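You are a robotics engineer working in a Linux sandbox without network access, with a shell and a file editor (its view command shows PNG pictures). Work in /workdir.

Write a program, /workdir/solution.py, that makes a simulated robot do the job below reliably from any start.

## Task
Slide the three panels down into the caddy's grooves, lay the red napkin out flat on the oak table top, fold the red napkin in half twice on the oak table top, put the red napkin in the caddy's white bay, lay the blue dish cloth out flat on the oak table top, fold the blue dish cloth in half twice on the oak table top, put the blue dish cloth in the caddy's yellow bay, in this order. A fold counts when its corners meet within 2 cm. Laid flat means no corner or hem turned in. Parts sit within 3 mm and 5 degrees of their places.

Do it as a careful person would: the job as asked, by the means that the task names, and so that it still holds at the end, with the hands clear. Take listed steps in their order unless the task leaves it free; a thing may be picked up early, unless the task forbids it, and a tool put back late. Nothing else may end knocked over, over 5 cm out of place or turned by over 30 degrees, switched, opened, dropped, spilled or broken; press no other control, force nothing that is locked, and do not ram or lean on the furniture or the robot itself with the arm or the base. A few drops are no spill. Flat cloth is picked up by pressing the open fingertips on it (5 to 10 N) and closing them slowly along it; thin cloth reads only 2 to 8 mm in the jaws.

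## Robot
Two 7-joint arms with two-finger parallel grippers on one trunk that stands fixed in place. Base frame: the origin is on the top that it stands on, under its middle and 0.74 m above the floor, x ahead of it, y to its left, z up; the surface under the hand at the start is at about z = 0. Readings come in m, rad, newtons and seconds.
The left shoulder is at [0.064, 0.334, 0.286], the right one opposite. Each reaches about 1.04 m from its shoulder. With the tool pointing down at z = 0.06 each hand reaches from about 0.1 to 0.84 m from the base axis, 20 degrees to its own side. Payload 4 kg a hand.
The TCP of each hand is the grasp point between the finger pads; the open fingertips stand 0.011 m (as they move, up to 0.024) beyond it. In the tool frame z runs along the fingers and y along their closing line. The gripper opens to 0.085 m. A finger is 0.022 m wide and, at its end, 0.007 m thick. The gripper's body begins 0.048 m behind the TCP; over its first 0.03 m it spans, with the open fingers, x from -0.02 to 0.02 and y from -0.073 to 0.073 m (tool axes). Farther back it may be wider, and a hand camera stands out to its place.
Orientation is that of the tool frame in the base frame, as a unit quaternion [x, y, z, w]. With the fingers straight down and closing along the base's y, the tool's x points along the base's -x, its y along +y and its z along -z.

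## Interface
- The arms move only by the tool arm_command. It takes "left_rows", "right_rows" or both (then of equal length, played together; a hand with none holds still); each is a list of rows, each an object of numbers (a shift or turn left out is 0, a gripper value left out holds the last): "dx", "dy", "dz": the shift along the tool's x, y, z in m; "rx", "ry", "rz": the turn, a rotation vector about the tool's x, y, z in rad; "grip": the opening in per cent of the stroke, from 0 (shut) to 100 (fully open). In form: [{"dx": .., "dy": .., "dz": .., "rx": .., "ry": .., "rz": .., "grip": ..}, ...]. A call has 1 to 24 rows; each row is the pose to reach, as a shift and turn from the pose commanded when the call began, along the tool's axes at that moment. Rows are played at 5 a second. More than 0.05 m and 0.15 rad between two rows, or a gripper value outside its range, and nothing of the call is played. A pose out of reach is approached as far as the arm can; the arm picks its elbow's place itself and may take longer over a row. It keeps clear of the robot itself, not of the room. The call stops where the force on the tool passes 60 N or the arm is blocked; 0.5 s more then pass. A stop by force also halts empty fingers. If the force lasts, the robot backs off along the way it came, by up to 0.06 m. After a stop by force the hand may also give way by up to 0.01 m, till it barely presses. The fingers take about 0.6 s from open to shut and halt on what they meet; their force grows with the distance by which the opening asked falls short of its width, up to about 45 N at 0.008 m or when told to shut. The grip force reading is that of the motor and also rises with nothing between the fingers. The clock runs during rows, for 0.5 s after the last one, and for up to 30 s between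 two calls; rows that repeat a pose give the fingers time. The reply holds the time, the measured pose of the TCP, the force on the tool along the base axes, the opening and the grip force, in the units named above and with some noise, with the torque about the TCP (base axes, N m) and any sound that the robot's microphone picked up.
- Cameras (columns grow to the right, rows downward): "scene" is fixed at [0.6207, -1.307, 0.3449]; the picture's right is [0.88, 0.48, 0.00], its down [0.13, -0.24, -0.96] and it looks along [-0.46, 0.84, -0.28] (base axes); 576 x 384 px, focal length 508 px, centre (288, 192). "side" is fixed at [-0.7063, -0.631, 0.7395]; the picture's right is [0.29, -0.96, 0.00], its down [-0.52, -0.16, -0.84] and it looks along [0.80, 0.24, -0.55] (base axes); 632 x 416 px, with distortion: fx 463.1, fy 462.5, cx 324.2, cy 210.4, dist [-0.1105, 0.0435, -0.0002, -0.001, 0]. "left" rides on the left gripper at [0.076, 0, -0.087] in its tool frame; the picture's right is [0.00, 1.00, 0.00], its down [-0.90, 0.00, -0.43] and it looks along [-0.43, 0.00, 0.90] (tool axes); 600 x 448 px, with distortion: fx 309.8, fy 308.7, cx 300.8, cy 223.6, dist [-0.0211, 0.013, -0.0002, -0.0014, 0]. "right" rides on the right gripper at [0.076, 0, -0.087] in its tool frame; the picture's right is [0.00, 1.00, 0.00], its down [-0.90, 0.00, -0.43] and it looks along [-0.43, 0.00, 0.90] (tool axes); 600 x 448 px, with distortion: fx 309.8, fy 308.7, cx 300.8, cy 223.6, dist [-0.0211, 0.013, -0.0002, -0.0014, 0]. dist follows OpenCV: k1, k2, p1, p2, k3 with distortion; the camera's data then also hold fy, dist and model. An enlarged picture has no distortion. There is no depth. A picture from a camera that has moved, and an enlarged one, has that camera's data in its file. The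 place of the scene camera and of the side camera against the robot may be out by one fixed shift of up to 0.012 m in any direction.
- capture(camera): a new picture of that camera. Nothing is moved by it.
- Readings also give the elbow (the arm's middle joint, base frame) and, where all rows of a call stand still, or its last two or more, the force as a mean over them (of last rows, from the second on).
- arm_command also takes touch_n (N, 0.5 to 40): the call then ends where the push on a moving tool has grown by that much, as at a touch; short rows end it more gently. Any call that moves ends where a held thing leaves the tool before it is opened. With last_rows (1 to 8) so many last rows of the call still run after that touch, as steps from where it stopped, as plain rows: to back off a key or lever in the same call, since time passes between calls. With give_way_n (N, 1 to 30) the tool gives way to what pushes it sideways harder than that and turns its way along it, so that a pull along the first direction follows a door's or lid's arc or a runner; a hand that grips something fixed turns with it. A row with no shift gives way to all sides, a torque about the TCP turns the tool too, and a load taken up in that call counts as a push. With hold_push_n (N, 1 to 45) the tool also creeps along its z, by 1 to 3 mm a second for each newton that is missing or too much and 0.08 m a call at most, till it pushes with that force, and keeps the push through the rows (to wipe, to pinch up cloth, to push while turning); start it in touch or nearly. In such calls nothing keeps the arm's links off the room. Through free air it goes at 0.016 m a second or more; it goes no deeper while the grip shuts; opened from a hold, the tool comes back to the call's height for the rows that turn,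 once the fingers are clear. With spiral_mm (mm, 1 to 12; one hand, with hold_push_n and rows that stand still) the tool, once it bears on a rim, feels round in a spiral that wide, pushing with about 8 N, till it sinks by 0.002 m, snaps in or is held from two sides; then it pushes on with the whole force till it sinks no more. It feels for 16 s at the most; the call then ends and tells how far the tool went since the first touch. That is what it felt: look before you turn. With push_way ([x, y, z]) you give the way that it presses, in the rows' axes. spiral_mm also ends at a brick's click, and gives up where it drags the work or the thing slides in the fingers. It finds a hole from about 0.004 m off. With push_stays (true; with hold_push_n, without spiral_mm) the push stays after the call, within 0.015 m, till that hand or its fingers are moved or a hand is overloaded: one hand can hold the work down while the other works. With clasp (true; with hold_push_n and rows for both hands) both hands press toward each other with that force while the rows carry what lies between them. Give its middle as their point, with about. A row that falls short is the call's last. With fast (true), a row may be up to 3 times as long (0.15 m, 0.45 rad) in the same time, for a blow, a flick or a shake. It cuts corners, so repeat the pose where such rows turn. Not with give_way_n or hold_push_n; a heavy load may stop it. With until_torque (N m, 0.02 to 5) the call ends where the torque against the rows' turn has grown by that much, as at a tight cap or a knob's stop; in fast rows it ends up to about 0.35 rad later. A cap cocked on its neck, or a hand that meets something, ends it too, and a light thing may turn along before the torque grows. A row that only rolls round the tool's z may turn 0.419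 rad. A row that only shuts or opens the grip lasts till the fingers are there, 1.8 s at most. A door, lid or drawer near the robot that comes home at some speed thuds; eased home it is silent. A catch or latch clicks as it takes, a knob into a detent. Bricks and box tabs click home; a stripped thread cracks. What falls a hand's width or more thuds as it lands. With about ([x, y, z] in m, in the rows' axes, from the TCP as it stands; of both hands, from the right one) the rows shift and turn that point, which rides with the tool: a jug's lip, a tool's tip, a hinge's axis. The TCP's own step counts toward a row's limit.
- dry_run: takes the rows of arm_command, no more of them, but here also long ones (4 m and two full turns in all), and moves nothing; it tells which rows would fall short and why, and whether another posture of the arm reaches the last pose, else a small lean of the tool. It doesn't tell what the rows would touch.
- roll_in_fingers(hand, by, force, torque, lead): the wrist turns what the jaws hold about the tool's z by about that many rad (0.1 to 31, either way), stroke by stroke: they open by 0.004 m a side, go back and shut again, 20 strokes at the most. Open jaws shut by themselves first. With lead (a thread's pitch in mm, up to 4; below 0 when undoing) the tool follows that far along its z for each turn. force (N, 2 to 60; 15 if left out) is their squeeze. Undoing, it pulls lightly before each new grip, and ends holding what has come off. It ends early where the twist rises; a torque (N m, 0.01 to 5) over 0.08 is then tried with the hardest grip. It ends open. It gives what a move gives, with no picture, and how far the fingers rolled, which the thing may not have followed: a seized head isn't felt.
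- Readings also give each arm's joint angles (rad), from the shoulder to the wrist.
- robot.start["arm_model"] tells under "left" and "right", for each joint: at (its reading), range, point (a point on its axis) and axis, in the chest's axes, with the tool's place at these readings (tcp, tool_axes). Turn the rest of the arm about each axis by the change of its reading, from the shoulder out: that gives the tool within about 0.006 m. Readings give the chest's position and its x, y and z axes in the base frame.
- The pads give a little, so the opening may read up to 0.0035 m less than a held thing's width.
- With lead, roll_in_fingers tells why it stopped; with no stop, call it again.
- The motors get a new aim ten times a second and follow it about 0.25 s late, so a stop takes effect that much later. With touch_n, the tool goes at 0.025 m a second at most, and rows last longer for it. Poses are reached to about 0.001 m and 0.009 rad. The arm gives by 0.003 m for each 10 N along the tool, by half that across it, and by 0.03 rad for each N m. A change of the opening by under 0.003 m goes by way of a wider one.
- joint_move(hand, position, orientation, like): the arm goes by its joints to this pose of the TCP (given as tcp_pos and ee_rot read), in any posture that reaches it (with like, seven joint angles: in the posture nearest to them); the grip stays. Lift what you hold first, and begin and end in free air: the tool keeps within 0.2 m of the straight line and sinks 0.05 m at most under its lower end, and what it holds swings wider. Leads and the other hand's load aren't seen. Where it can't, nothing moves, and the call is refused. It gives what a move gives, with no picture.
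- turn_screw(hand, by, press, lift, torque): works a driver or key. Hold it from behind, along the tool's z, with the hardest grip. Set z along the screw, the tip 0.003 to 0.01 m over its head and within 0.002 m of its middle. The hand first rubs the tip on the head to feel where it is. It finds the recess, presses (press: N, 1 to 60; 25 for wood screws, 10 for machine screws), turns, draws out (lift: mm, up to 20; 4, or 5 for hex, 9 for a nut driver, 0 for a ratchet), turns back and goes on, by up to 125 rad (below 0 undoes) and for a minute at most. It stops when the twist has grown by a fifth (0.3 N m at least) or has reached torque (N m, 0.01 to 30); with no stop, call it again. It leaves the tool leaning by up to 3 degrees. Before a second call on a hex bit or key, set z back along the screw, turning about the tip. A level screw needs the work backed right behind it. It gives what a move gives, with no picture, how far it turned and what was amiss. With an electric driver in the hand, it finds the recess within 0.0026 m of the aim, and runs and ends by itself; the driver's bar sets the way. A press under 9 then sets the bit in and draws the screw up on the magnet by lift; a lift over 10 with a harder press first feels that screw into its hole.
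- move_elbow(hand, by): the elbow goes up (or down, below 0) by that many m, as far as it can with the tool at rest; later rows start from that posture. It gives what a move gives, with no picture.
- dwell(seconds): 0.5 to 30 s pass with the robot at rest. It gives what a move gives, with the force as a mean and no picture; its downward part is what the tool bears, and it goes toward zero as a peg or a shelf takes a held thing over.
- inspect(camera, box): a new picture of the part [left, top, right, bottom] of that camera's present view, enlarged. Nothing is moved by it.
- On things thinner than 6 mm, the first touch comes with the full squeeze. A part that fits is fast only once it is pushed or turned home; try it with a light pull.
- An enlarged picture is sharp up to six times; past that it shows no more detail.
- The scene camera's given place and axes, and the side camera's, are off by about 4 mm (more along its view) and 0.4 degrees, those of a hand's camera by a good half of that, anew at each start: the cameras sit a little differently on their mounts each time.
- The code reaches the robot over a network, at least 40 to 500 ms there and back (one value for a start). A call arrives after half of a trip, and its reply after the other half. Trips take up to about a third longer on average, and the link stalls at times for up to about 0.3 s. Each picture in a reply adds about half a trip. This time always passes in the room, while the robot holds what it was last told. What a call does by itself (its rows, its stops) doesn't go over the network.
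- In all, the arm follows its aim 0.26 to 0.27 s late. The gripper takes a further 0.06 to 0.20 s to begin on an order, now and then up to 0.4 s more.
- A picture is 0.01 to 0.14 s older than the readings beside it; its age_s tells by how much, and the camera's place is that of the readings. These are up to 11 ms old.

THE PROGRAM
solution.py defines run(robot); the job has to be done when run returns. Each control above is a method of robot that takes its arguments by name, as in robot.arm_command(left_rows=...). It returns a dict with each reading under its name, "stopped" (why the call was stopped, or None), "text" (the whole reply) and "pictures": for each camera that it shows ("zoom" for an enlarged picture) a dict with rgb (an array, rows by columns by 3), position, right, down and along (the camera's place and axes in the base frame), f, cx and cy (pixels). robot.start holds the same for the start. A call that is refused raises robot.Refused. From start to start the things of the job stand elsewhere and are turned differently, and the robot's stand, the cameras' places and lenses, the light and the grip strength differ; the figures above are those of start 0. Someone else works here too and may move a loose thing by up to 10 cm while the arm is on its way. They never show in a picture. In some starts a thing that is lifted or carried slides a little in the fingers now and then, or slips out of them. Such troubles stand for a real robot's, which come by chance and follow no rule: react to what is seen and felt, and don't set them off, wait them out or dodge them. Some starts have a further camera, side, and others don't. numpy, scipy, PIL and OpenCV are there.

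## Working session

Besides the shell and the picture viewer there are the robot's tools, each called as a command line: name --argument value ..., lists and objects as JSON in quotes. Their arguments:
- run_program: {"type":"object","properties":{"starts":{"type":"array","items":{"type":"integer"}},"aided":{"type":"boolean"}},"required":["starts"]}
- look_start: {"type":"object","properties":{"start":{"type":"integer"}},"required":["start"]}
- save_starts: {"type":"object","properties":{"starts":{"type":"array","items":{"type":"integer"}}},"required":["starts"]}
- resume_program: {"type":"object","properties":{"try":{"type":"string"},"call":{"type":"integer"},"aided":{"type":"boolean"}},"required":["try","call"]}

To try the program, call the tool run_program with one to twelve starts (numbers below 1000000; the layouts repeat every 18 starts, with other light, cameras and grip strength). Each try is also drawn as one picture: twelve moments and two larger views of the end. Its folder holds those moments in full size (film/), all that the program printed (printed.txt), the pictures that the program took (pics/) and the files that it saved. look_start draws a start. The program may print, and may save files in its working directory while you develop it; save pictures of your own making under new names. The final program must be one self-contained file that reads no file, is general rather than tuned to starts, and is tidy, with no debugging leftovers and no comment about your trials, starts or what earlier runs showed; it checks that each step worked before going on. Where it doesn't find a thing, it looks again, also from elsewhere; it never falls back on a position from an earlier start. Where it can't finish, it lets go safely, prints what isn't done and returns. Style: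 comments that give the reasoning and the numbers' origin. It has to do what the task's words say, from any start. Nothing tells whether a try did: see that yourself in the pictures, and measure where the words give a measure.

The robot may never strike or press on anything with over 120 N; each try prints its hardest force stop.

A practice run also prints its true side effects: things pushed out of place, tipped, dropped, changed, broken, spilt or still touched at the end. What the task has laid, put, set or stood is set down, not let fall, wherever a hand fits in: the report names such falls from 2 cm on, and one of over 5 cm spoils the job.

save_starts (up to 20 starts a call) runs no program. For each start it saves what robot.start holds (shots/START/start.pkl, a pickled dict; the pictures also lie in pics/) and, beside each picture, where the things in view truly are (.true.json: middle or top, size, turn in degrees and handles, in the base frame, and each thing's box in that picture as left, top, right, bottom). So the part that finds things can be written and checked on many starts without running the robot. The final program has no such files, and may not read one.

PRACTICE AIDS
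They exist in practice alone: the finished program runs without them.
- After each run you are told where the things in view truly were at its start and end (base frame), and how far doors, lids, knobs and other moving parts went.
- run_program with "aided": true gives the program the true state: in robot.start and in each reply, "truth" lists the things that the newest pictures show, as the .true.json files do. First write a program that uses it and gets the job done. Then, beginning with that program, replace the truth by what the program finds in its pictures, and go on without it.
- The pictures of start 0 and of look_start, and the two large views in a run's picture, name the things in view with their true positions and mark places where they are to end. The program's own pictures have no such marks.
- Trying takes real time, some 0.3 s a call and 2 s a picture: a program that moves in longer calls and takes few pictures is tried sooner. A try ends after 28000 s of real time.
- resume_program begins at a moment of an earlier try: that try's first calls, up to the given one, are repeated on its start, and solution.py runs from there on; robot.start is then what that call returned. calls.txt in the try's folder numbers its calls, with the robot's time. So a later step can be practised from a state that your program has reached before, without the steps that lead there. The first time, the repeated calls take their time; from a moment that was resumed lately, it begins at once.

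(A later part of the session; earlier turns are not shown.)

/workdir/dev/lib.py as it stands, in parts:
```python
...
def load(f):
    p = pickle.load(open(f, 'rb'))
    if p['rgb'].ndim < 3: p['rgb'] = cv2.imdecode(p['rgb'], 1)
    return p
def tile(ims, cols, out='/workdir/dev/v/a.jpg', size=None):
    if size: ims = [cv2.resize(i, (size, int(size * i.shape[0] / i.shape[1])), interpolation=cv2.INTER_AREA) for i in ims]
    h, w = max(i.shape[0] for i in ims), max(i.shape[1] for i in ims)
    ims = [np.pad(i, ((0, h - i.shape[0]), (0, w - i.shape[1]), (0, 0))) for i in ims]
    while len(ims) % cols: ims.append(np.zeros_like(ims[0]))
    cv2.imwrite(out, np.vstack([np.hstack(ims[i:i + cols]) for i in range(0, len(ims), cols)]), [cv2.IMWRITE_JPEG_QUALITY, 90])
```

```bash
cd /workdir && cat src/d_cloth.py
```

```text
# ---------------------------------------------------------------------------------------------
# Cloth
# ---------------------------------------------------------------------------------------------

WORK = np.array([0.40, 0.0])     # the middle of the free oak that both hands reach
CLOTH = 0.275                    # a cloth's side
X, Y = np.array([1.0, 0.0]), np.array([0.0, 1.0])


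def fingertips(xy, height, yaw, lean=UPRIGHT, gap=None):
    """The pose that puts the fingertips over xy, that high above the table."""
    pose = Pose(at(xy, height), yaw, lean, gap)
    return pose.but(p=pose.p - finger_length(gap or 0.0) * pose.R[:, 2])


def look_down(arms, hand, xy, height, yaw):
    """A picture from straight above xy. The upper part of the frame looks that way at 0.2 rad of lean."""
    pose = Pose(at(xy, height), yaw, 0.2 * direction(yaw), STROKE)
    pose = pose.but(p=pose.p - pose.R @ CAMERA)
    arms.travel({hand: pose, OTHER[hand]: PARKED[OTHER[hand]]})
    arms.move({hand: pose})      # one row at rest, so that picture and readings agree
    return arms.picture(hand, [122, 0, 478, 266])


class ClothJob:
    """Lays one cloth flat, folds it twice and puts it away."""

    def __init__(self, arms, colour):
        self.arms, self.colour = arms, colour
        self.let_go_at = []
        self.dice = np.random.default_rng(0)

    def look(self, xy=WORK, name=''):
        far = abs(xy[1]) > 0.5
        hand = 'left' if xy[1] > 0.15 else 'right'
        picture = look_down(self.arms, hand, xy, 0.5 if far else 0.6, np.pi / 2 if far else np.pi)
        cloth = Cloth(TopView(picture, xy, 0.27), self.colour)
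        cloth.name = keep(picture, name); draw(cloth)  #DEV
        return cloth

    def touch_down(self, poses):
        """From free air down to the table, gently for the last centimetre."""
        self.arms.move({h: [p.but(rise=0.025), p.but(rise=0.011)] for h, p in poses.items()})
        self.arms.move({h: p.but(rise=-0.012) for h, p in poses.items()}, step=0.004, touch_n=3)

    def pinch(self, poses, press=7):
        """Presses the open fingertips on the cloth and shuts them slowly. Returns the hands that hold."""
        self.touch_down(poses)
        rows = {h + '_rows': [{'grip': 100 * p.gap / STROKE * f} for f in (1, 1, 0.8, 0.6, 0.4, 0.2, 0)]
                for h, p in poses.items()}
        self.arms.call('arm_command', **rows, hold_push_n=press)
        state(self.arms, 'pinched')  #DEV
        return [h for h in poses if self.arms.width(h) > EMPTY]

    def reach_and_pinch(self, poses, press=7):
        goals = {h: p.but(z=CRUISE) for h, p in poses.items()}
        if len(goals) == 1:
            other = OTHER[next(iter(goals))]
            goals[other] = PARKED[other].but(shift=(0, 0.1 * SIDE[other]) if other == 'left' else (0, -0.1))
        self.arms.travel(goals)
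        return self.pinch(poses, press)

    def let_go(self, hands, gap=0.05):
        now = {h: self.arms.pose(h) for h in hands}
        self.arms.move({h: [p.but(gap=gap * f) for f in (0.33, 0.67, 1, 1)] + [p.but(z=max(p.p[2], CRUISE), gap=gap)]
                        for h, p in now.items()})

    def drag_out(self, cloth):
        """Lifts the cloth by its best corner and trails it across the work place, which shakes out the heap."""
        hand = 'left' if cloth.centre[1] > WORK[1] else 'right'
        options = []
        for tip in cloth.tips():
            spot = tip.p + 0.021 * tip.inward
            score = tip.quality + 8 * cloth.view.sample(cloth.depth, tip.p + 0.06 * tip.inward) + 0.1 * self.dice.random()
            options += [(score - 0.01 * abs(yaw - np.pi), spot, yaw, tip) for yaw in yaws_for(hand, spot, tip.inward)]
        if not options:
            raise Trouble('no corner within reach')
        _, spot, yaw, tip = max(options, key=lambda option: option[0])
        draw(cloth, [(spot, tip.inward, 0.05)])  #DEV
        if not self.reach_and_pinch({hand: fingertips(spot, 0, yaw, gap=0.05)}):
            raise Trouble('the pinch missed')
        side = SIDE[hand]
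        easy = np.clip(yaw, 0.4 * np.pi, 1.6 * np.pi)
        way = [Pose(at(spot, 0.1), yaw)]
        if cloth.centre[1] < -0.45:      # the whole diagonal, 0.39 m, must hang clear of the caddy
            way += [Pose([0.36, min(spot[1] + 0.08, -0.66), 0.33], easy), Pose([0.33, -0.64, 0.5], easy),
                    Pose([0.37, -0.22, 0.5], easy)]
        else:
            way += [Pose(at(WORK + side * 0.22 * Y, 0.45), easy)]
        self.arms.move({hand: way})
        self.arms.move({hand: [Pose(at(WORK + side * 0.2 * Y, 0.4), easy), Pose(at(WORK - side * 0.18 * Y, 0.032), easy)]}, step=0.035)
        self.let_go_at = [self.arms.pose(hand).p[:2]]
        self.let_go([hand])

    def corner_pairs(self, cloth, noise):
        """Pairs of tips, best first: a hem's length apart, with all the cloth to one side of them."""
        tips, pairs = cloth.tips(), []
        for tip in tips:
            # What the fingers just held is often still bunched; what hung free has opened.
            held = any(norm(tip.p - p) < 0.06 for p in self.let_go_at)
            tip.score = 0.5 * tip.quality - 0.15 * held + noise * self.dice.random()
        for i, a in enumerate(tips):
            for b in tips[:i]:
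                length = norm(a.p - b.p) / CLOTH
                aside = (cloth.points - a.p) @ perp(unit(a.p - b.p))
                astride = min((aside > 0.01).mean(), (aside < -0.01).mean())
                if 0.5 < length < 1.3:
                    pairs.append((min(length, 0.95) - 4 * max(0, length - 1.04) - 2.5 * astride + a.score + b.score, a, b))
        return [pair[1:] for pair in sorted(pairs, key=lambda pair: -pair[0])]

    @staticmethod
    def lifting_rows(grips, way):
        """Up from two pinches to where the cloth hangs free, turning the line between the hands to y."""
        middle, half = (grips['left'].p + grips['right'].p)[:2] / 2, (grips['left'].p - grips['right'].p)[:2] / 2
        turn = wrap(np.pi / 2 - heading(half))
        start, count = WORK - way * 0.18 * X, int(max(9, abs(turn) / 0.1 + 4))
        ways = {}
        for hand, grip in grips.items():
            ranges = np.array([yaw_range(hand, Pose(at(WORK + (x, 0.12 * SIDE[hand]), 0), 0)) for x in (-0.18, 0.18)])
            yaw = np.clip(grip.yaw + turn, ranges[:, 0].max(), ranges[:, 1].min())
            ways[hand] = []
            for i in range(1, count + 1):
                done = max(0, (i - 3) / (count - 3))
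                xy = middle + (start - middle) * i / count + SIDE[hand] * 0.96 * turned(half, turn * done)
                ways[hand].append(Pose(at(xy, TIP + 0.32 * min(1, i / 8)), grip.yaw + (yaw - grip.yaw) * done))
        twist = sum(abs(ways[hand][-1].yaw - grips[hand].yaw - turn) for hand in HANDS)
        return ways, abs(turn), twist

    def plan_lift(self, cloth, a, b):
        """The cheapest way to take two tips in two hands, or None."""
        plans = []
        body = np.sign((cloth.centre - a.p) @ perp(a.p - b.p))
        for tips, way in (((a, b), body), ((b, a), -body)):
            spots = [tip.p + 0.021 * tip.inward for tip in tips]
            for left in yaws_for('left', spots[0], tips[0].inward):
                for right in yaws_for('right', spots[1], tips[1].inward):
                    grips = {'left': fingertips(spots[0], 0, left, gap=0.05), 'right': fingertips(spots[1], 0, right, gap=0.05)}
                    ways, turn, twist = self.lifting_rows(grips, way)
                    if turn > 2.1 or not all(reachable(h, pose, 0.1) for h in HANDS for pose in ways[h][2::3]):
                        continue
                    stages = [grips, {h: grips[h].but(z=CRUISE) for h in HANDS}] + [{h: ways[h][i] for h in HANDS} for i in (3, 6, -1)]
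                    room = min(map(clearance, stages))
                    if room > 0.015:
                        plans.append((0.5 * turn + 2 * twist + 20 * max(0, 0.05 - room), grips, ways, way))
        return min(plans, key=lambda plan: plan[0], default=None)

    def spread(self, cloth, noise=0.0):
        """Lifts the cloth by two corners, draws the hem taut and lays it down trailing. False if no pair will do."""
        plan = next(filter(None, (self.plan_lift(cloth, a, b) for a, b in self.corner_pairs(cloth, noise)[:4])), None)
        if plan is None:
            return False
        _, grips, ways, way = plan
        draw(cloth, [(g.p[:2], perp(direction(g.yaw)), 0.05) for g in grips.values()])  #DEV
        if len(self.reach_and_pinch(grips)) < 2:
            raise Trouble('a pinch missed')
        self.arms.move(ways, step=0.048)
        self.arms.move({h: ways[h][-1].but(xy=(ways[h][-1].p[0], WORK[1] + SIDE[h] * 0.19)) for h in HANDS}, step=0.004, touch_n=2)
        state(self.arms, 'taut')  #DEV
        now = self.arms.poses()
        half = (now['left'].p[1] - now['right'].p[1]) / 2 - 0.003
        path = ((-0.18, 0.31), (0.11, 0.035), (0.13, 0.03))      # 45 degrees down, so the cloth rolls out without slack
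        self.arms.move({h: [now[h].but(xy=WORK + (way * x, SIDE[h] * half), z=z) for x, z in path] for h in HANDS}, step=0.03)
        self.let_go_at = [self.arms.pose(h).p[:2] for h in HANDS]
        self.let_go(HANDS)
        return True

    def plan_fold(self, quad, way, target):
        """Both hands on the fold line, and their path. Returns (clearance, grips, lift, lay-down) or None."""
        u, length, breadth = quad.axis(way)
        half = breadth / 2 - 0.022
        plans = []
        for flip in (1, -1):
            grips, lifts, lays = {}, {}, {}
            for hand in HANDS:
                out, level = flip * SIDE[hand] * perp(u), flip * SIDE[hand] * perp(way)
                splay = 0.13 if half < 0.08 else 0.0       # close together, the wrists must lean apart
                spot = quad.centre + half * out
                yaws = [y for y in yaws_for(hand, spot, u, splay * out) if direction(y) @ out < 0]      # cameras outward
                if not yaws:
                    break
                yaw = yaws[0] + wrap(heading(way) - heading(u))
                grips[hand] = fingertips(spot, 0, yaws[0], splay * out, 0.05)
                start, top = target - 0.13 * way + half * level, length / 2 + 0.025
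                lifts[hand] = [fingertips(spot, top, yaws[0], splay * out), fingertips(start, top, yaw, splay * level)]
                lays[hand] = [fingertips(start + x * way, z, yaw, splay * level + lean * way)
                              for x, z, lean in ((0.01, top - 0.03, 0), (0.14, 0.019, 0.5), (0.17, 0.013, 0.5))]
            else:
                stages = [grips] + [{h: (lifts[h] + lays[h])[i] for h in HANDS} for i in range(5)]
                if all(reachable(h, stage[h]) for stage in stages for h in HANDS):
                    plans.append((min(map(clearance, stages)), grips, lifts, lays))
        return max((plan for plan in plans if plan[0] > 0.012), key=lambda plan: plan[0], default=None)

    def fold(self, cloth, way, target):
        """Lifts the cloth by its fold line, so that the halves hang even, and lays it down trailing."""
        plan = self.plan_fold(cloth.quad(), way, target)
        if plan is None:
            raise Trouble('the fold line is out of reach')
        room, grips, lifts, lays = plan
        draw(cloth, [(g.p[:2], perp(direction(g.yaw)), 0.05) for g in grips.values()], 'room %.3f' % room)  #DEV
        if len(self.reach_and_pinch(grips, 8)) < 2:
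            raise Trouble('a pinch missed')
        self.arms.move(lifts, step=0.03)
        peek(self.arms, (self.arms.pose('left').p + self.arms.pose('right').p) / 2 - [0, 0, 0.09], 0.16, 'zhang')  #DEV
        self.arms.move(lays, step=0.02)
        # Opened a little, the rear finger tips the pinched ridge forward on its way out.
        self.arms.move({h: [lays[h][-1].but(gap=0.013), lays[h][-1].but(gap=0.021), lays[h][-1].but(shift=0.035 * way, rise=0.03),
                            lays[h][-1].but(shift=0.035 * way, z=CRUISE, lean=lifts[h][-1].lean)] for h in HANDS}, step=0.02)
```

```bash
cd /workdir && cat dev/exp10.py && cat dev/hooks.py dev/build.py dev/lib.py dev/grid.py dev/mock.py
```

```text
def safely(job, f, *args):
    try: return f(*args)
    except Trouble as t:
        say('TROUBLE', t); state(job.arms)
        a = job.arms; held = [h for h in HANDS if EMPTY < a.width(h) < 0.02]
        try:
            if held:
                c = np.mean([a.pose(h).p for h in held], 0)
                a.move({h: a.pose(h).but(z=min(a.pose(h).p[2], 0.04), shift=(WORK - c[:2]) * (c[2] > 0.1) * [1.3, 0]) for h in held}); job.let_go(held)
        except Trouble as t: say('TROUBLE2', t)

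def report(cl, tag):
    q = cl.quad() if cl.area else None
    say('RESULT', tag, 'A%.0f' % (cl.area * 1e4), None if q is None else ' '.join('%.0f' % (1000 * g) for g in q.missing))

class Job(ClothJob):
    flip = False; rel = 'plain'
    def pinch(self, poses, press=7, anchor=None, n=5):
        self.touch_down(poses); a = self.arms; q = a.poses(); state(a, 'down gap %.3f' % next(iter(poses.values())).gap)
        ways = {h: [q[h].but(shift=(anchor or {}).get(h, 0 * X) * p.gap / 2 * (1 - f), rise=finger_length(p.gap * f) - finger_length(p.gap), gap=p.gap * f)
                    for f in [1] + list(np.linspace(1, 0, n + 1)) + [0]] for h, p in poses.items()}
        a.move(ways, hold_push_n=press); state(a, 'pinched')
        return [h for h in poses if a.width(h) > EMPTY]
    def lifting_rows(self, grips, way):
        middle, half = (grips['left'].p + grips['right'].p)[:2] / 2, (grips['left'].p - grips['right'].p)[:2] / 2
        turn = wrap(np.pi / 2 - heading(half)); drag = -way if self.flip else way
        start, count = WORK - drag * 0.18 * X, int(max(9 + 4 * self.flip, abs(turn) / 0.1 + 4)); ways = {}; twist = 0
        for hand, grip in grips.items():
            ranges = np.array([yaw_range(hand, Pose(at(WORK + (x, 0.12 * SIDE[hand]), 0), 0)) for x in (-0.18, 0.18)])
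            want = grip.yaw + turn - self.flip * way * SIDE[hand] * np.pi / 2
            yaw = np.clip(want, ranges[:, 0].max(), ranges[:, 1].min()); twist += abs(yaw - want); ways[hand] = []
            for i in range(1, count + 1):
                done = max(0, (i - 3) / (count - 3))
                xy = middle + (start - middle) * i / count + SIDE[hand] * 0.96 * turned(half, turn * done)
                ways[hand].append(Pose(at(xy, TIP + 0.32 * min(1, i / 8)), grip.yaw + (yaw - grip.yaw) * done))
        return ways, abs(turn), twist
    def opening(self, hand, pin, d, yaw, steps):
        """pin: centre of the inner fingertip; steps: (gap, height of the outer finger)"""
        out = []
        for gap, h in steps:
            th = h / (gap + 0.007); r = gap / 2 + 0.0035
            out.append(fingertips(pin - r * d, (r + 0.0035) * th, yaw, th * d, gap))
        return out
    def press_through(self, ways, press):
        a = self.arms; self.touch_down({h: w[0] for h, w in ways.items()})
        dz = {h: a.pose(h).p[2] - w[0].p[2] for h, w in ways.items()}
        a.move({h: [p.but(rise=dz[h]) for p in [w[0]] + w + [w[-1]] * 2] for h, w in ways.items()}, hold_push_n=press); state(a, 'pressed')
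        a.move({h: [a.pose(h).but(rise=0.01), a.pose(h).but(z=0.08)] for h in ways}, step=0.03)
    def spread(self, cloth, noise=0.0):
        plan = next(filter(None, (self.plan_lift(cloth, a, b) for a, b in self.corner_pairs(cloth, noise)[:4])), None)
        if plan is None: return False
        _, grips, ways, way = plan; a = self.arms
        if self.flip: way = -way
        draw(cloth, [(g.p[:2], perp(direction(g.yaw)), g.gap) for g in grips.values()], 'flip' * self.flip + self.rel)
        if len(self.reach_and_pinch(grips)) < 2: raise Trouble('a pinch missed')
        a.move(ways, step=0.048)
        taut = a.move({h: ways[h][-1].but(xy=(ways[h][-1].p[0], WORK[1] + SIDE[h] * 0.17)) for h in HANDS}, step=0.004, touch_n=2)
        state(a, 'taut')
        if not taut: raise Trouble('slipped')
        now = a.poses(); half = (now['left'].p[1] - now['right'].p[1]) / 2 - 0.003
        F = lambda h, x, y, z, gap=None, lean=UPRIGHT: fingertips(WORK + (way * x, SIDE[h] * (half + y)), z, now[h].yaw, lean, gap)
        both = lambda f, **kw: a.move({h: f(h) for h in HANDS}, **kw)
        both(lambda h: [F(h, -0.18, 0, 0.285), F(h, 0.075, 0, 0.025), F(h, 0.105, 0, 0.02), F(h, 0.115, 0, 0.007)], step=0.03)
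        self.let_go_at = [a.pose(h).p[:2] for h in HANDS]; self.way = way
        out = {h: unit([way, SIDE[h]]) for h in HANDS}
        if self.rel == 'plain': self.let_go(HANDS, 0.03)
        if self.rel == 'wipe':
            both(lambda h: F(h, 0.115, 0, -0.012), step=0.004, touch_n=2); q = {h: a.pose(h).but(rise=0.0015) for h in HANDS}
            both(lambda h: [q[h]] + [q[h].but(gap=0.012)] * 2 + [q[h].but(shift=0.052 * out[h]), q[h].but(shift=0.06 * out[h], rise=0.012)], step=0.007)
            both(lambda h: a.pose(h).but(z=CRUISE))
        if self.rel == 'zed':
            q = a.poses(); pin = {h: q[h].p[:2] - 0.028 * out[h] for h in HANDS}
            W = {h: self.opening(h, pin[h], -out[h], now[h].yaw, [(0.012 + 0.0055 * i, 0.001) for i in range(9)]) for h in HANDS}
            both(lambda h: [q[h].but(gap=0.012)] * 3 + [q[h].but(rise=0.004), W[h][0].but(rise=0.009), W[h][0].but(rise=0.006)], step=0.008)
            both(lambda h: W[h][0].but(rise=-0.012), step=0.004, touch_n=2); dz = {h: a.pose(h).p[2] - W[h][0].p[2] for h in HANDS}
            both(lambda h: [p.but(rise=dz[h]) for p in [W[h][0]] + W[h] + [W[h][-1]] * 2], hold_push_n=5)
            both(lambda h: a.pose(h).but(z=CRUISE))
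        return True
    def iron(self, c, d, m, mode):
        a = self.arms
        if mode == 'P':
            s = min(2 * m + 0.026, 0.086); steps = [(g, 0.002) for g in np.linspace(0.012, s - 0.006, int((s - 0.018) / 0.006) + 1)] + [(s - 0.006, 0.0)]
        elif mode == 'F':
            so = max(1.7 * m, m + 0.006); s = max(2 * m + 0.008, so + 0.012); travel = so - max(2 * m - so, 0.002)
            steps = [(g, 0.0008) for g in np.linspace(s - so, min(s - so + travel + 0.003, 0.083), int(travel / 0.005) + 2)]
        else:
            so = m + 0.012; s = min(so + 0.04, 0.09); steps = [(g, 0.0005) for g in np.linspace(s - so, min(s - so + m, 0.083), int(m / 0.004) + 2)]
        pin = c + (s + 0.0035) * d; plans = []
        for hand in HANDS:
            for yaw in yaws_for(hand, pin, d):
                way = self.opening(hand, pin, d, yaw, steps)
                if all(reachable(hand, p) for p in way): plans.append((abs(yaw - a.pose(hand).yaw) + 10 * norm(a.pose(hand).p[:2] - pin) - 10 * SIDE[hand] * (pin[1] - WORK[1]), hand, way))
        if not plans: raise Trouble('no iron plan')
        _, hand, way = min(plans, key=lambda x: x[0]); other = OTHER[hand]
        first = way[0].but(shift=-0.03 * d * (mode == 'F'), z=0.06)
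        a.travel({hand: first, other: PARKED[other].but(yaw=np.clip(a.pose(other).yaw, 1.0, 5.2))})
        if mode == 'F':
            a.move({hand: [way[0].but(shift=-(m + 0.012) * d, rise=0.011), way[0].but(rise=0.007)]}, step=0.012)
            a.move({hand: way[0].but(rise=-0.012)}, step=0.004, touch_n=2); dz = a.pose(hand).p[2] - way[0].p[2]
            a.move({hand: [p.but(rise=dz) for p in [way[0]] + way + [way[-1]] * 2]}, hold_push_n=5); state(a, 'pressed')
            a.move({hand: [a.pose(hand).but(rise=0.01), a.pose(hand).but(z=0.08)]}, step=0.03)
        else: self.press_through({hand: way}, 5)
    def fold2(self, cloth, how):
        a = self.arms; q = cloth.quad(); u, length, breadth = q.axis(X); out = perp(u); way = X
        near = np.abs((cloth.outline - q.centre) @ u) < 0.02; across = (cloth.outline[near] - q.centre) @ out
        edge = {'left': q.centre + np.median(across[across > 0]) * out, 'right': q.centre + np.median(across[across < 0]) * out}
        outs = {'left': out, 'right': -out}; turn = wrap(heading(way) - heading(u))
        yaw_along = lambda h, xy, lean: [y for y in yaws_for(h, xy, u, lean) if direction(y) @ outs[h] < 0][0]
        spot = {'right': edge['right'] + 0.02 * out}; splay = {'left': 0.13, 'right': 0.13}
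        yaw = {'right': yaw_along('right', spot['right'], -0.13 * out)}; park = PARKED['right'].but(z=CRUISE, yaw=yaw['right'])
        if how in ('scoop', 'drag'):
            gap = 0.046; mid = edge['left'] + (0.006 - gap / 2) * out; yaw['left'] = min(yaws_for('left', mid, out), key=lambda y: abs(y - np.pi))
            draw(cloth, [(mid, out, gap), (spot['right'], u, 0.05)], how)
            a.travel({'left': fingertips(mid, 0.05, yaw['left'], gap=gap), 'right': park})
            self.pinch({'left': fingertips(mid, 0, yaw['left'], gap=gap)}, 7, {'left': -out * (1 if how == 'scoop' else -1)}, 8)
            spot['left'] = a.pose('left').p[:2]; splay = {'left': 0.3, 'right': 0.3}
            if how == 'scoop': spot['left'] = spot['left'] + 0.0 * out
            a.move({'left': [fingertips(spot['left'], 0.006, yaw['left']), fingertips(spot['left'], 0.008, yaw['left'], splay['left'] * out)]})
            g = fingertips(spot['right'], 0, yaw['right'], -splay['right'] * out, 0.05); say('room', clearance({'left': a.pose('left'), 'right': g}))
            a.move({'right': [g.but(shift=-0.05 * out, z=CRUISE), g.but(shift=-0.01 * out, rise=0.03)]})
            self.pinch({'right': g.but(rise=0.003)}, 7)
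        else:
            inset = 0.018
            if how == 'notch':
                p0 = edge['left'] - 0.028 * out; y0 = yaw_along('left', p0, UPRIGHT); g = fingertips(p0, 0, y0, gap=0.05)
                a.travel({'left': g.but(z=0.06), 'right': park}); self.touch_down({'left': g}); p = a.pose('left')
                a.move({'left': [p, p.but(shift=-0.024 * out), p.but(shift=-0.024 * out)]}, step=0.006, hold_push_n=4); a.move({'left': a.pose('left').but(z=0.07)})
                peek(a, at(edge['left'] - 0.02 * out, 0), 0.05, 'znotch', 'left')
                inset = 0.017
            spot['left'] = edge['left'] - inset * out; yaw['left'] = yaw_along('left', spot['left'], 0.13 * out)
            draw(cloth, [(spot[h], u, 0.05) for h in HANDS], how)
            grips = {h: fingertips(spot[h], 0, yaw[h], splay[h] * outs[h], 0.05) for h in HANDS}
            a.travel({h: g.but(z=0.07) for h, g in grips.items()}); self.pinch(grips, 3 if how == 'low' else 7, None, 8)
        top = length / 2 + 0.025; lifts, lays = {}, {}; c = (spot['left'] + spot['right']) / 2; half = norm(spot['left'] - spot['right']) / 2
        for h in HANDS:
            level = SIDE[h] * Y; start = WORK - 0.13 * way + half * level; y = yaw[h] + turn
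            lifts[h] = [fingertips(spot[h], top, yaw[h], splay[h] * outs[h]), fingertips(start, top, y, splay[h] * level)]
            lays[h] = [fingertips(start + x * way, z, y, splay[h] * level + lean * way) for x, z, lean in ((0.01, top - 0.03, 0), (0.14, 0.019, 0.5), (0.17, 0.013, 0.5))]
        a.move(lifts, step=0.03); state(a, 'lifted')
        peek(a, (a.pose('left').p + a.pose('right').p) / 2 - [0, 0, 0.09], 0.16, 'zhang')
        a.move(lays, step=0.02)
        a.move({h: [lays[h][-1].but(gap=0.013), lays[h][-1].but(gap=0.021), lays[h][-1].but(shift=0.035 * way, rise=0.03),
                    lays[h][-1].but(shift=0.035 * way, z=CRUISE)] for h in HANDS}, step=0.02)
    def transfer(self, cl, how):
        a = self.arms; h = 'right'; q = cl.quad(); u, l, b = q.axis(X); gap = 0.046
        mid = q.centre + (l / 2 + 0.006 - gap / 2) * u; y = min(yaws_for(h, mid, u), key=lambda y: abs(y - np.pi)); draw(cl, [(mid, u, gap)], how)
        a.travel({h: fingertips(mid, 0.05, y, gap=gap), 'left': PARKED['left']})
        self.pinch({h: fingertips(mid, 0, y, gap=gap)}, 7, {h: -u * (how == 'anchor')}, 8)
        F = lambda xy, z, lean=UPRIGHT: fingertips(xy, z, y, lean); spot = a.pose(h).p[:2]; end = WORK + 0.045 * u; hang = 0.115; s = end - hang * u
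        a.move({h: [F(spot, hang + 0.08), F(s + 0.1 * Y, hang + 0.08), F(s, hang + 0.08)]}, step=0.03); peek(a, a.pose(h).p - [0, 0, 0.09], 0.13, 'z' + how)
        lean = 0.4 * u; L = F(end, 0.016, lean)
        a.move({h: [F(s, hang + 0.005), F(end - 0.015 * u, 0.02, lean), L]}, step=0.02)
        a.move({h: [L.but(gap=0.015), L.but(gap=0.028), L.but(gap=0.028), L.but(shift=0.025 * u, rise=0.025), L.but(shift=0.025 * u, z=CRUISE, lean=UPRIGHT)]}, step=0.02)

def panel_pictures(a, k):
    T = {t['name']: t for t in a.robot.start.get('truth', [])}
    for i, (xy, hgt, yaw) in enumerate([((0.17, -0.66), 0.6, np.pi / 2), ((0.2, -0.55), 0.47, np.pi / 2), ((0.08, -0.8), 0.33, np.pi / 2), ((0.08, -0.8), 0.33, 1.5 * np.pi - 0.55), ((0.2, -0.55), 0.47, 1.5 * np.pi)]):
        try: show(look_down(a, 'right', np.array(xy), hgt, yaw), 'pan%d' % i, True)
        except Trouble as t: say('TROUBLE', i, t)

def corners(a, cl, q, bad, tag):
    for i in bad: peek(a, at(q.corners[i] + 0.025 * q.inward[i], 0.003), 0.05, 'zc%d%s' % (i, tag), 'right')

def run(robot):
    a = Arms(robot); k = start_id(robot); colour = 'red' if k % 4 != 3 else 'blue'; job = Job(a, colour)
    panel_pictures(a, k)
    WORK[0] = 0.41
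    if colour == 'blue': WORK[1] = -0.04
    for i in range(4):
        cl = job.look(np.array([0.37, 0.25] if colour == 'red' else [0.35, -0.8]), 'first')
        if not cl.area: break
        safely(job, job.drag_out, cl)
        if job.let_go_at: break
    cl = job.look(WORK, 'it'); n = k
    for cycle in range(2):
        job.flip = False; job.rel = 'zed' if k % 3 else 'plain'; best = 0; stuck = 0
        for i in range(7):
            if cl.area > 0.064 and cl.quad() is not None: break
            stuck = stuck + 1 if cl.area < best + 0.004 else 0; best = max(best, cl.area)
            if stuck >= 2 or safely(job, job.spread, cl, 0.03 * i) is False: safely(job, job.drag_out, cl); stuck = best = 0
            cl = job.look(WORK, 'it'); report(cl, job.rel)
        job.flip = True; job.rel = ('wipe', 'plain', 'wipe')[(k + cycle) % 3]
        safely(job, job.spread, cl); cl = job.look(WORK, 'flip'); report(cl, 'flip' + job.rel)
        for mode in ('PZ', 'FZ')[(k // 2 + cycle) % 2]:
            q = cl.quad()
            if q is None: break
            bad = [i for i in range(4) if q.missing[i] > 0.008]
            if not bad: break
            corners(a, cl, q, bad, 'pre' + mode)
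            for i in bad: safely(job, job.iron, q.corners[i], q.inward[i], q.missing[i], mode)
            cl = job.look(WORK, 'iron' + mode); report(cl, 'iron' + mode)
    if cl.quad() is None or cl.area < 0.06: return
    safely(job, job.fold, cl, -Y, WORK); cl = job.look(WORK, 'fold1')
    if cl.quad() is None: return
    how = ('scoop', 'notch', 'low', 'scoop', 'drag', 'notch')[k % 6]
    safely(job, job.fold2, cl, how); cl = job.look(WORK, 'fold2' + how)
    if cl.quad() is None or cl.area > 0.025: return
    safely(job, job.transfer, cl, 'anchor'); cl = job.look(WORK, 'moved')

import time, pickle, traceback
LOG = open('log.txt', 'w'); DEV = dict(n=0, k=0, t0=time.time(), truth=None, clock=0)
def f3(v): return np.round(np.asarray(v, float), 3).tolist()
def say(*a): print('#%d t=%.0f' % (DEV['n'], DEV['clock']), *a, file=LOG, flush=True)
def dev_call(arms, control, r):
    DEV['n'] += 1; DEV['clock'] = arms.reading['clock']
    if r.get('truth'): DEV['truth'] = r['truth']
    extra = [l for l in r['text'].splitlines() if not l.startswith(('clock', 'left_', 'right_', 'chest', 'left joints', 'right joints', 'taken', 'truth')) and 'as much as was asked' not in l and 'of its own' not in l and 'stops so far' not in l]
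    if extra: say([e[:200] for e in extra])
def state(arms, txt=''):
    say(txt, 'real=%.0f' % (time.time() - DEV['t0']), ' | '.join('%s %s w%.4f F%s' % (h[0], f3(arms.pose(h).p), arms.width(h), np.round(arms.force(h), 1).tolist()) for h in HANDS))
def keep(pic, name, raw=True):
    DEV['k'] += 1
    if raw:
        q = dict(pic); q['rgb'] = cv2.imencode('.png', pic['rgb'])[1]; q['truth'] = DEV['truth']
        pickle.dump(q, open('p%03d_%s.pkl' % (DEV['k'], name), 'wb'))
    return 'x%03d_%s.jpg' % (DEV['k'], name)
def show(pic, name, raw=False):
    cv2.imwrite(keep(pic, name, raw), pic['rgb'][:, :, ::-1])
def draw(cl, marks=(), txt=''):
    im = cl.view.rgb.copy(); px = lambda p: tuple(np.round(cl.view.pixel(p)).astype(int).tolist())
    if cl.area:
        for t in cl.tips(): cv2.putText(im, '%.1f' % t.quality, px(t.p - 0.012 * t.inward), 0, 0.4, (0, 255, 0), 1)
        q = cl.quad()
        if q is not None:
            for c, m in zip(q.corners, q.missing):
                cv2.circle(im, px(c), 2, (255, 255, 0), -1); cv2.putText(im, '%.0f' % (1000 * m), px(c + 0.03 * unit(cl.centre - c)), 0, 0.5, (255, 255, 0), 1)
            txt = ' '.join('%.0f' % (1000 * s) for s in q.sides) + ' b%.0f ' % (1000 * q.bulge) + txt
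        for p, d, w in marks:
            for sgn in (1, -1):
                f = p + sgn * d * w / 2
                cv2.line(im, px(f - 0.011 * perp(d)), px(f + 0.011 * perp(d)), (0, 255, 255), 2)
    cv2.putText(im, 'A%.0f %s' % (cl.area * 1e4, txt), (5, im.shape[0] - 10), 0, 0.7, (255, 255, 255), 2)
    cv2.imwrite(cl.name, im[:, :, ::-1])
def start_id(robot):
    T = [(0.3864, -0.5839), (0.3881, -0.4924), (0.4156, -0.6272), (0.4261, -0.46), (0.4894, -0.5042), (0.4327, -0.4873), (0.4948, -0.5669), (0.4672, -0.5176), (0.4114, -0.6301), (0.4568, -0.5859), (0.4342, -0.589), (0.4111, -0.4734), (0.4644, -0.5921), (0.4607, -0.6277), (0.4963, -0.5318), (0.4828, -0.577), (0.3738, -0.4907), (0.4478, -0.5532)]
    return int(np.argmin(np.linalg.norm(np.array(T) - robot.start['right_tcp_pos'][:2], axis=1)))
def peek(arms, P3, half, name, cam='scene'):
    pic = arms.robot.start['pictures'].get(cam)
    if cam in HANDS:
        p, R = arms.frame(cam)
        pic = dict(position=p + R @ CAMERA, right=R @ [0, 1, 0], down=R @ [-0.903, 0, -0.43], along=R @ [-0.43, 0, 0.903], f=309.8, cx=300.8, cy=223.6, rgb=np.zeros((448, 600)))
    u, v = project(pic, P3); r = pic['f'] * half / norm(np.asarray(P3) - pic['position']); H, Wd = pic['rgb'].shape[:2]
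    box = [np.clip(u - r, 0, Wd - 20), np.clip(v - 0.75 * r, 0, H - 20), np.clip(u + r, 20, Wd), np.clip(v + 0.75 * r, 20, H)]
    z = arms.picture(cam, box)
    if cam in HANDS: z = dict(rgb=z['rgb'][::-1, ::-1])
    show(z, name)
"""build.py [exp.py | final | dev] : writes solution.py"""
import sys, glob, re
mode = sys.argv[1] if len(sys.argv) > 1 else 'dev'
src = '\n\n'.join(open(f).read().rstrip('\n') + '\n' for f in sorted(glob.glob('/workdir/src/*.py')))
if mode == 'final':
    src = ''.join(l for l in src.splitlines(True) if '#DEV' not in l)
else:
    src += open('/workdir/dev/hooks.py').read()
    if mode != 'dev': src += open(mode).read()
    src += '''
_run = run
def run(robot):
    try: _run(robot)
    except Exception: say(traceback.format_exc()); print('EXC', traceback.format_exc().splitlines()[-1])
    say('END real=%.0f' % (time.time() - DEV['t0']))
'''
out = sys.argv[2] if len(sys.argv) > 2 else '/workdir/solution.py'
open(out, 'w').write(src); compile(src, 'solution', 'exec')
print(len(src.splitlines()), 'lines')
import glob, pickle, os, sys
src = '\n\n'.join(open(f).read() for f in sorted(glob.glob('/workdir/src/*.py')))
exec(compile(src, 'src', 'exec'))
_cwd = os.getcwd(); os.chdir('/tmp'); exec(open('/workdir/dev/hooks.py').read()); os.chdir(_cwd)
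def load(f):
    p = pickle.load(open(f, 'rb'))
    if p['rgb'].ndim < 3: p['rgb'] = cv2.imdecode(p['rgb'], 1)
    return p
def tile(ims, cols, out='/workdir/dev/v/a.jpg', size=None):
    if size: ims = [cv2.resize(i, (size, int(size * i.shape[0] / i.shape[1])), interpolation=cv2.INTER_AREA) for i in ims]
    h, w = max(i.shape[0] for i in ims), max(i.shape[1] for i in ims)
    ims = [np.pad(i, ((0, h - i.shape[0]), (0, w - i.shape[1]), (0, 0))) for i in ims]
    while len(ims) % cols: ims.append(np.zeros_like(ims[0]))
    cv2.imwrite(out, np.vstack([np.hstack(ims[i:i + cols]) for i in range(0, len(ims), cols)]), [cv2.IMWRITE_JPEG_QUALITY, 90])
"""grid.py out size run glob starts... : one row per start"""
import sys,glob,cv2,numpy as np,os
out,sz,run,pat=sys.argv[1],int(sys.argv[2]),sys.argv[3],sys.argv[4]
rows=[]
for s in sys.argv[5:]:
    fs=sorted(f for p in pat.split(',') for f in glob.glob(f'/workdir/runs/{run}_start{s}/{p}'))
    r=[]
    for f in fs:
        im=cv2.imread(f); im=cv2.resize(im,(int(sz*im.shape[1]/im.shape[0]),sz),interpolation=cv2.INTER_AREA)
        cv2.putText(im,s+':'+os.path.basename(f)[1:-4],(2,12),0,0.42,(0,255,255),1); r.append(im)
    if r: rows.append(np.hstack(r))
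w=max(r.shape[1] for r in rows)
cv2.imwrite(out,np.vstack([np.pad(r,((0,0),(0,w-r.shape[1]),(0,0))) for r in rows]),[cv2.IMWRITE_JPEG_QUALITY,90])
"""kinematic stand-in for the robot: mock.py start picfile... (pictures are handed out in turn for look_down)"""
import sys, os, pickle, numpy as np, cv2, importlib.util
from scipy.spatial.transform import Rotation as Rot
class Refused(Exception): pass
class Robot:
    Refused = Refused
    def __init__(s, k, pics):
        s.start = pickle.load(open(f'/workdir/shots/{k}/start.pkl', 'rb')); s.r = dict(s.start); s.pics = pics; s.i = 0
    def arm_command(s, touch_n=None, hold_push_n=None, **kw):
        if touch_n and s.r["left_tcp_pos"][2] > 0.2 and "left_rows" in kw: return dict(s.r, stopped="as much as was asked", text="")
        stopped = None; r = dict(s.r); n = 0
        for h, y0, sg in (('left', .33, 1), ('right', -.33, -1)):
            rows = kw.get(h + '_rows')
            if not rows: continue
            assert 1 <= len(rows) <= 24; n = len(rows)
            p0 = np.array(r[h + '_tcp_pos']); R0 = Rot.from_quat(r[h + '_ee_rot']); lp, lR = p0, R0
            for row in rows:
                p = p0 + R0.apply([row.get(k, 0) for k in ('dx', 'dy', 'dz')]); R = R0 * Rot.from_rotvec([row.get(k, 0) for k in ('rx', 'ry', 'rz')])
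                if np.linalg.norm(p - lp) > 0.05 or (lR.inv() * R).magnitude() > 0.15: raise Refused('step %s %s' % (np.linalg.norm(p - lp), (lR.inv() * R).magnitude()))
                if p[2] < 0.024 and touch_n: p[2] = 0.025; stopped = 'as much as was asked'
                M = R.as_matrix(); w = p - 0.3095 * M[:, 2]; d = np.linalg.norm(w - [0.06, y0, 0.286])
                if not 0.25 < d < 0.725: print('REACH', h, p.round(3), round(d, 3))
                if p[2] < 0.021: print('LOW', h, p.round(3))
                w0 = lp - 0.3095 * lR.as_matrix()[:, 2]
                dy = -(lR.inv() * R).as_rotvec()[2] - (np.arctan2(w[1] - y0, w[0] - .06) - np.arctan2(w0[1] - y0, w0[0] - .06))
                j = list(r[h + '_joint angles']); j[6] -= sg * dy; r[h + '_joint angles'] = j
                if abs(j[6]) > 3.12: print('J7', h, p.round(3), round(j[6], 2))
                if 'grip' in row: r[h + '_gripper_width'] = max(0.002, row['grip'] * 0.00085)
                lp, lR = p, R
            r[h + '_tcp_pos'] = lp.tolist(); r[h + '_ee_rot'] = lR.as_quat().tolist()
        r['clock'] += n / 5 + 0.8; r['stopped'] = stopped; r['text'] = ''; s.r = r
        return r
    def inspect(s, camera, box):
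        f = s.pics[min(s.i, len(s.pics) - 1)]
        if box == [122, 0, 478, 266]: s.i += 1
        p = pickle.load(open(f, 'rb'))
        if p['rgb'].ndim < 3: p['rgb'] = cv2.imdecode(p['rgb'], 1)
        return dict(pictures=dict(zoom=p), text='', stopped=None)
os.makedirs('/tmp/mock', exist_ok=True); pics = [os.path.abspath(f) for f in sys.argv[2:]]; os.chdir('/tmp/mock'); os.system('rm -f *')
spec = importlib.util.spec_from_file_location('sol', '/workdir/solution.py'); m = importlib.util.module_from_spec(spec); spec.loader.exec_module(m)
m.run(Robot(int(sys.argv[1]), pics)); print(open('log.txt').read()[-3500:])
```

```bash
cd /workdir && python3 - <<'E'
import pickle
s=pickle.load(open('shots/0/start.pkl','rb'))
m=s['arm_model']['left']; print(type(m), m.keys() if hasattr(m,'keys') else None)
for k,v in m.items(): print(k, v)
print(s['arm_model']['right'])
import glob
p=pickle.load(open(glob.glob('runs/012_start0/p002*')[0],'rb'))
print(p.keys())
for t in p['truth']: print(t)
print({k:v for k,v in p.items() if k not in('rgb','truth')})
E
ls runs/012_start0 | head -30
```

```text
<class 'dict'> dict_keys(['at', 'range', 'point', 'axis', 'slides', 'tcp', 'tool_axes'])
at [0.79831, 0.35901, -0.02217, 1.27776, 0.00768, 1.50465, 2.32199]
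range [[-3.05433, 3.05433], [-2.19911, 2.19911], [-3.05433, 3.05433], [0.03491, 2.53073], [-3.05433, 3.05433], [-2.04204, 2.04204], [-3.05433, 3.05433]]
point [[0.06, 0.33, -0.1283], [0.0638, 0.3338, 0.0], [0.12, 0.2853, 0.197], [0.1669, 0.228, 0.394], [0.3042, 0.0716, 0.3803], [0.3762, -0.0058, 0.3733], [0.3761, -0.0059, 0.2059]]
axis [[0.0, 0.0, -1.0], [0.7162, 0.6979, 0.0], [0.2452, -0.2517, 0.9362], [0.7305, 0.6829, -0.0078], [0.681, -0.7293, -0.0659], [0.7309, 0.6825, 0.0], [0.0001, -0.0001, -1.0]]
slides [False, False, False, False, False, False, False]
tcp [0.3761, -0.0059, 0.0638]
tool_axes [[-1.0, 0.0001, -0.0001], [0.0001, 1.0, -0.0001], [0.0001, -0.0001, -1.0]]
{'at': [-0.38554, 0.2447, 0.37036, 1.4488, -0.08849, 1.46433, -2.38639], 'range': [[-3.05433, 3.05433], [-2.19911, 2.19911], [-3.05433, 3.05433], [0.03491, 2.53073], [-3.05433, 3.05433], [-2.04204, 2.04204], [-3.05433, 3.05433]], 'point': [[0.06, -0.33, -0.1283], [0.058, -0.335, 0.0], [0.1028, -0.3601, 0.2042], [0.1543, -0.3746, 0.4077], [0.3095, -0.512, 0.385], [0.3863, -0.584, 0.3738], [0.3865, -0.5839, 0.2063]], 'axis': [[0.0, 0.0, 1.0], [0.3761, 0.9266, 0.0], [-0.2245, 0.0911, -0.9702], [0.676, 0.7316, -0.0877], [-0.724, 0.6816, 0.1061], [0.6855, 0.7281, 0.0001], [-0.0002, 0.0, 1.0]], 'slides': [False, False, False, False, False, False, False], 'tcp': [0.3865, -0.5839, 0.0643], 'tool_axes': [[-1.0, 0.0001, -0.0002], [0.0001, 1.0, 0.0], [0.0002, 0.0, -1.0]]}
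dict_keys(['position', 'right', 'down', 'along', 'f', 'cx', 'cy', 'age_s', 'rgb', 'truth'])
{'name': 'linen caddy', 'centre': [0.188, -0.547, 0.02], 'size': [0.214, 0.418, 0.04], 'yaw': -83.0, 'tilt': 0, 'foot_top_z': [0.0, 0.04]}
{'name': 'caddy panel', 'centre': [0.091, -0.759, 0.043], 'size': [0.196, 0.009, 0.065], 'yaw': -19.0, 'tilt': 0, 'foot_top_z': [0.01, 0.075]}
{'name': 'caddy panel', 'centre': [0.076, -0.802, 0.043], 'size': [0.196, 0.009, 0.065], 'yaw': -19.0, 'tilt': 0, 'foot_top_z': [0.01, 0.075]}
{'name': 'caddy panel', 'centre': [0.061, -0.846, 0.043], 'size': [0.196, 0.009, 0.065], 'yaw': -19.0, 'tilt': 0, 'foot_top_z': [0.01, 0.075]}
{'name': 'red napkin', 'centre': [0.369, 0.272, 0.014], 'corners': [[0.23, 0.28, 0.011], [0.359, 0.152, 0.002], [0.472, 0.267, 0.006], [0.447, 0.348, 0.01]], 'top_z': 0.045}
{'name': 'oak table top', 'top': [0.33, -0.28, 0.0], 'size': [1.34, 0.78], 'yaw': 90.0}
{'name': "caddy's white bay", 'top': [0.091, -0.56, 0.008], 'size': [0.192, 0.183], 'yaw': -83.0}
{'name': 'blue dish cloth', 'centre': [0.403, -0.829, 0.019], 'corners': [[0.292, -0.831, 0.011], [0.292, -0.862, 0.021], [0.512, -0.869, 0.02], [0.545, -0.782, 0.001]], 'top_z': 0.054}
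{'name': "caddy's yellow bay", 'top': [0.285, -0.535, 0.008], 'size': [0.192, 0.183], 'yaw': -83.0}
{'position': array([ 0.1991, -0.5499,  0.47  ]), 'right': array([-1.0e+00, -1.3e-03, -4.0e-04]), 'down': array([-0.0014,  0.9687,  0.2483]), 'along': array([ 0.    ,  0.2483, -0.9687]), 'f': 513.8, 'cx': 300.1, 'cy': 375.6, 'age_s': 0.025}
calls.txt
film
film.png
log.txt
p001_pan0.pkl
p002_pan1.pkl
p003_pan2.pkl
p004_pan3.pkl
p005_pan4.pkl
p006_first.pkl
p007_it.pkl
p008_it.pkl
p009_it.pkl
p010_flip.pkl
p014_ironP.pkl
p016_ironZ.pkl
p017_flip.pkl
p019_ironF.pkl
p021_ironZ.pkl
p023_fold1.pkl
p025_fold2scoop.pkl
p027_moved.pkl
pics
printed.txt
solution.py
x001_pan0.jpg
x002_pan1.jpg
x003_pan2.jpg
x004_pan3.jpg
x005_pan4.jpg
```

```bash
cd /workdir && python3 - <<'E'
exec(open('dev/lib.py').read())
ims=[load(glob.glob('runs/012_start0/p00%d*'%i)[0])['rgb'][:,:,::-1] for i in (1,2,3,4,5)]
print([i.shape for i in ims])
tile(ims[:4],2)
E
```

```text
[(447, 600, 3), (447, 600, 3), (447, 600, 3), (447, 600, 3), (447, 600, 3)]
```

View /workdir/dev/v/a.jpg

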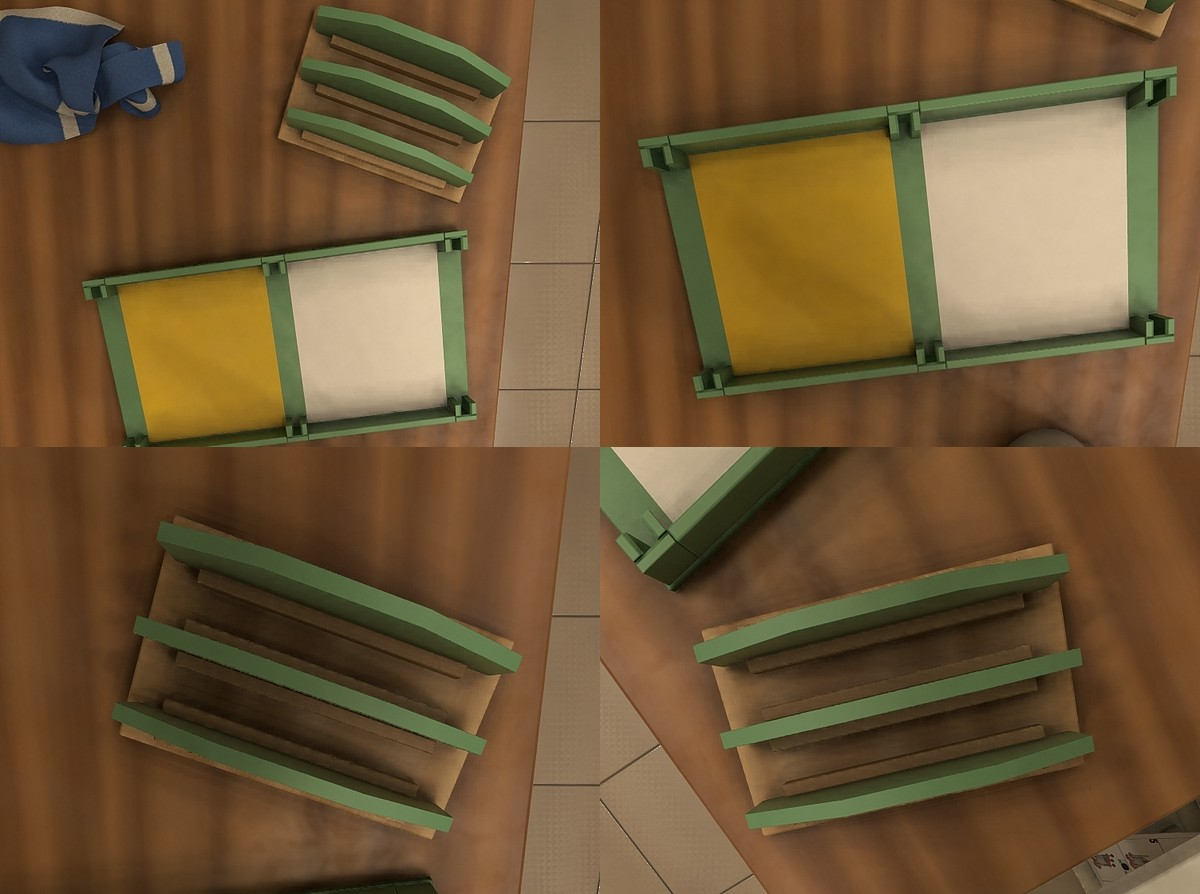

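```bash
cd /workdir && python3 - <<'E'
exec(open('dev/lib.py').read())
ims=[]
p=load(glob.glob('runs/012_start0/p002*')[0])
T={t['name']:t for t in p['truth']}
c=np.array(T['linen caddy']['centre'][:2]); print(c)
im=p['rgb'][:,:,::-1]
for (x,y) in ((60,158),(305,122),(555,90),(112,382),(330,352),(558,328)):
    ims.append(cv2.resize(im[y-32:y+32,x-40:x+40],None,fx=5,fy=5,interpolation=cv2.INTER_CUBIC))
tile(ims,3)
E
cat shots/0/pics/000_right.true.json | head -50; ls shots/0/pics; ls start0/pics
```

```text
[ 0.188 -0.547]
{"time_s": 0.0, "things": [{"name": "linen caddy", "centre": [0.188, -0.547, 0.02], "size": [0.214, 0.418, 0.04], "yaw": -83.0, "tilt": 0, "foot_top_z": [0.0, 0.04], "box": [242, -2, 444, 157]}, {"name": "caddy panel", "centre": [0.091, -0.759, 0.043], "size": [0.196, 0.009, 0.065], "yaw": -19.0, "tilt": 0, "foot_top_z": [0.01, 0.075]}, {"name": "caddy panel", "centre": [0.076, -0.802, 0.043], "size": [0.196, 0.009, 0.065], "yaw": -19.0, "tilt": 0, "foot_top_z": [0.01, 0.075]}, {"name": "caddy panel", "centre": [0.061, -0.846, 0.043], "size": [0.196, 0.009, 0.065], "yaw": -19.0, "tilt": 0, "foot_top_z": [0.01, 0.075]}, {"name": "red napkin", "centre": [0.369, 0.272, 0.014], "corners": [[0.23, 0.28, 0.011], [0.359, 0.152, 0.002], [0.472, 0.267, 0.006], [0.447, 0.348, 0.01]], "top_z": 0.045}, {"name": "oak table top", "top": [0.33, -0.28, 0.0], "size": [1.34, 0.78], "yaw": 90.0}, {"name": "caddy's white bay", "top": [0.091, -0.56, 0.008], "size": [0.192, 0.183], "yaw": -83.0}, {"name": "blue dish cloth", "centre": [0.403, -0.829, 0.019], "corners": [[0.292, -0.831, 0.011], [0.292, -0.862, 0.021], [0.512, -0.869, 0.02], [0.545, -0.782, 0.001]], "top_z": 0.054, "box": [70, 56, 180, 240]}, {"name": "caddy's yellow bay", "top": [0.285, -0.535, 0.008], "size":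 [0.192, 0.183], "yaw": -83.0}]}000_left.json
000_left.png
000_left.true.json
000_right.json
000_right.png
000_right.true.json
000_scene.json
000_scene.png
000_scene.true.json
000_side.json
000_side.png
000_side.true.json
000_left.json
000_left.png
000_right.json
000_right.png
000_scene.json
000_scene.png
000_side.json
000_side.png
```

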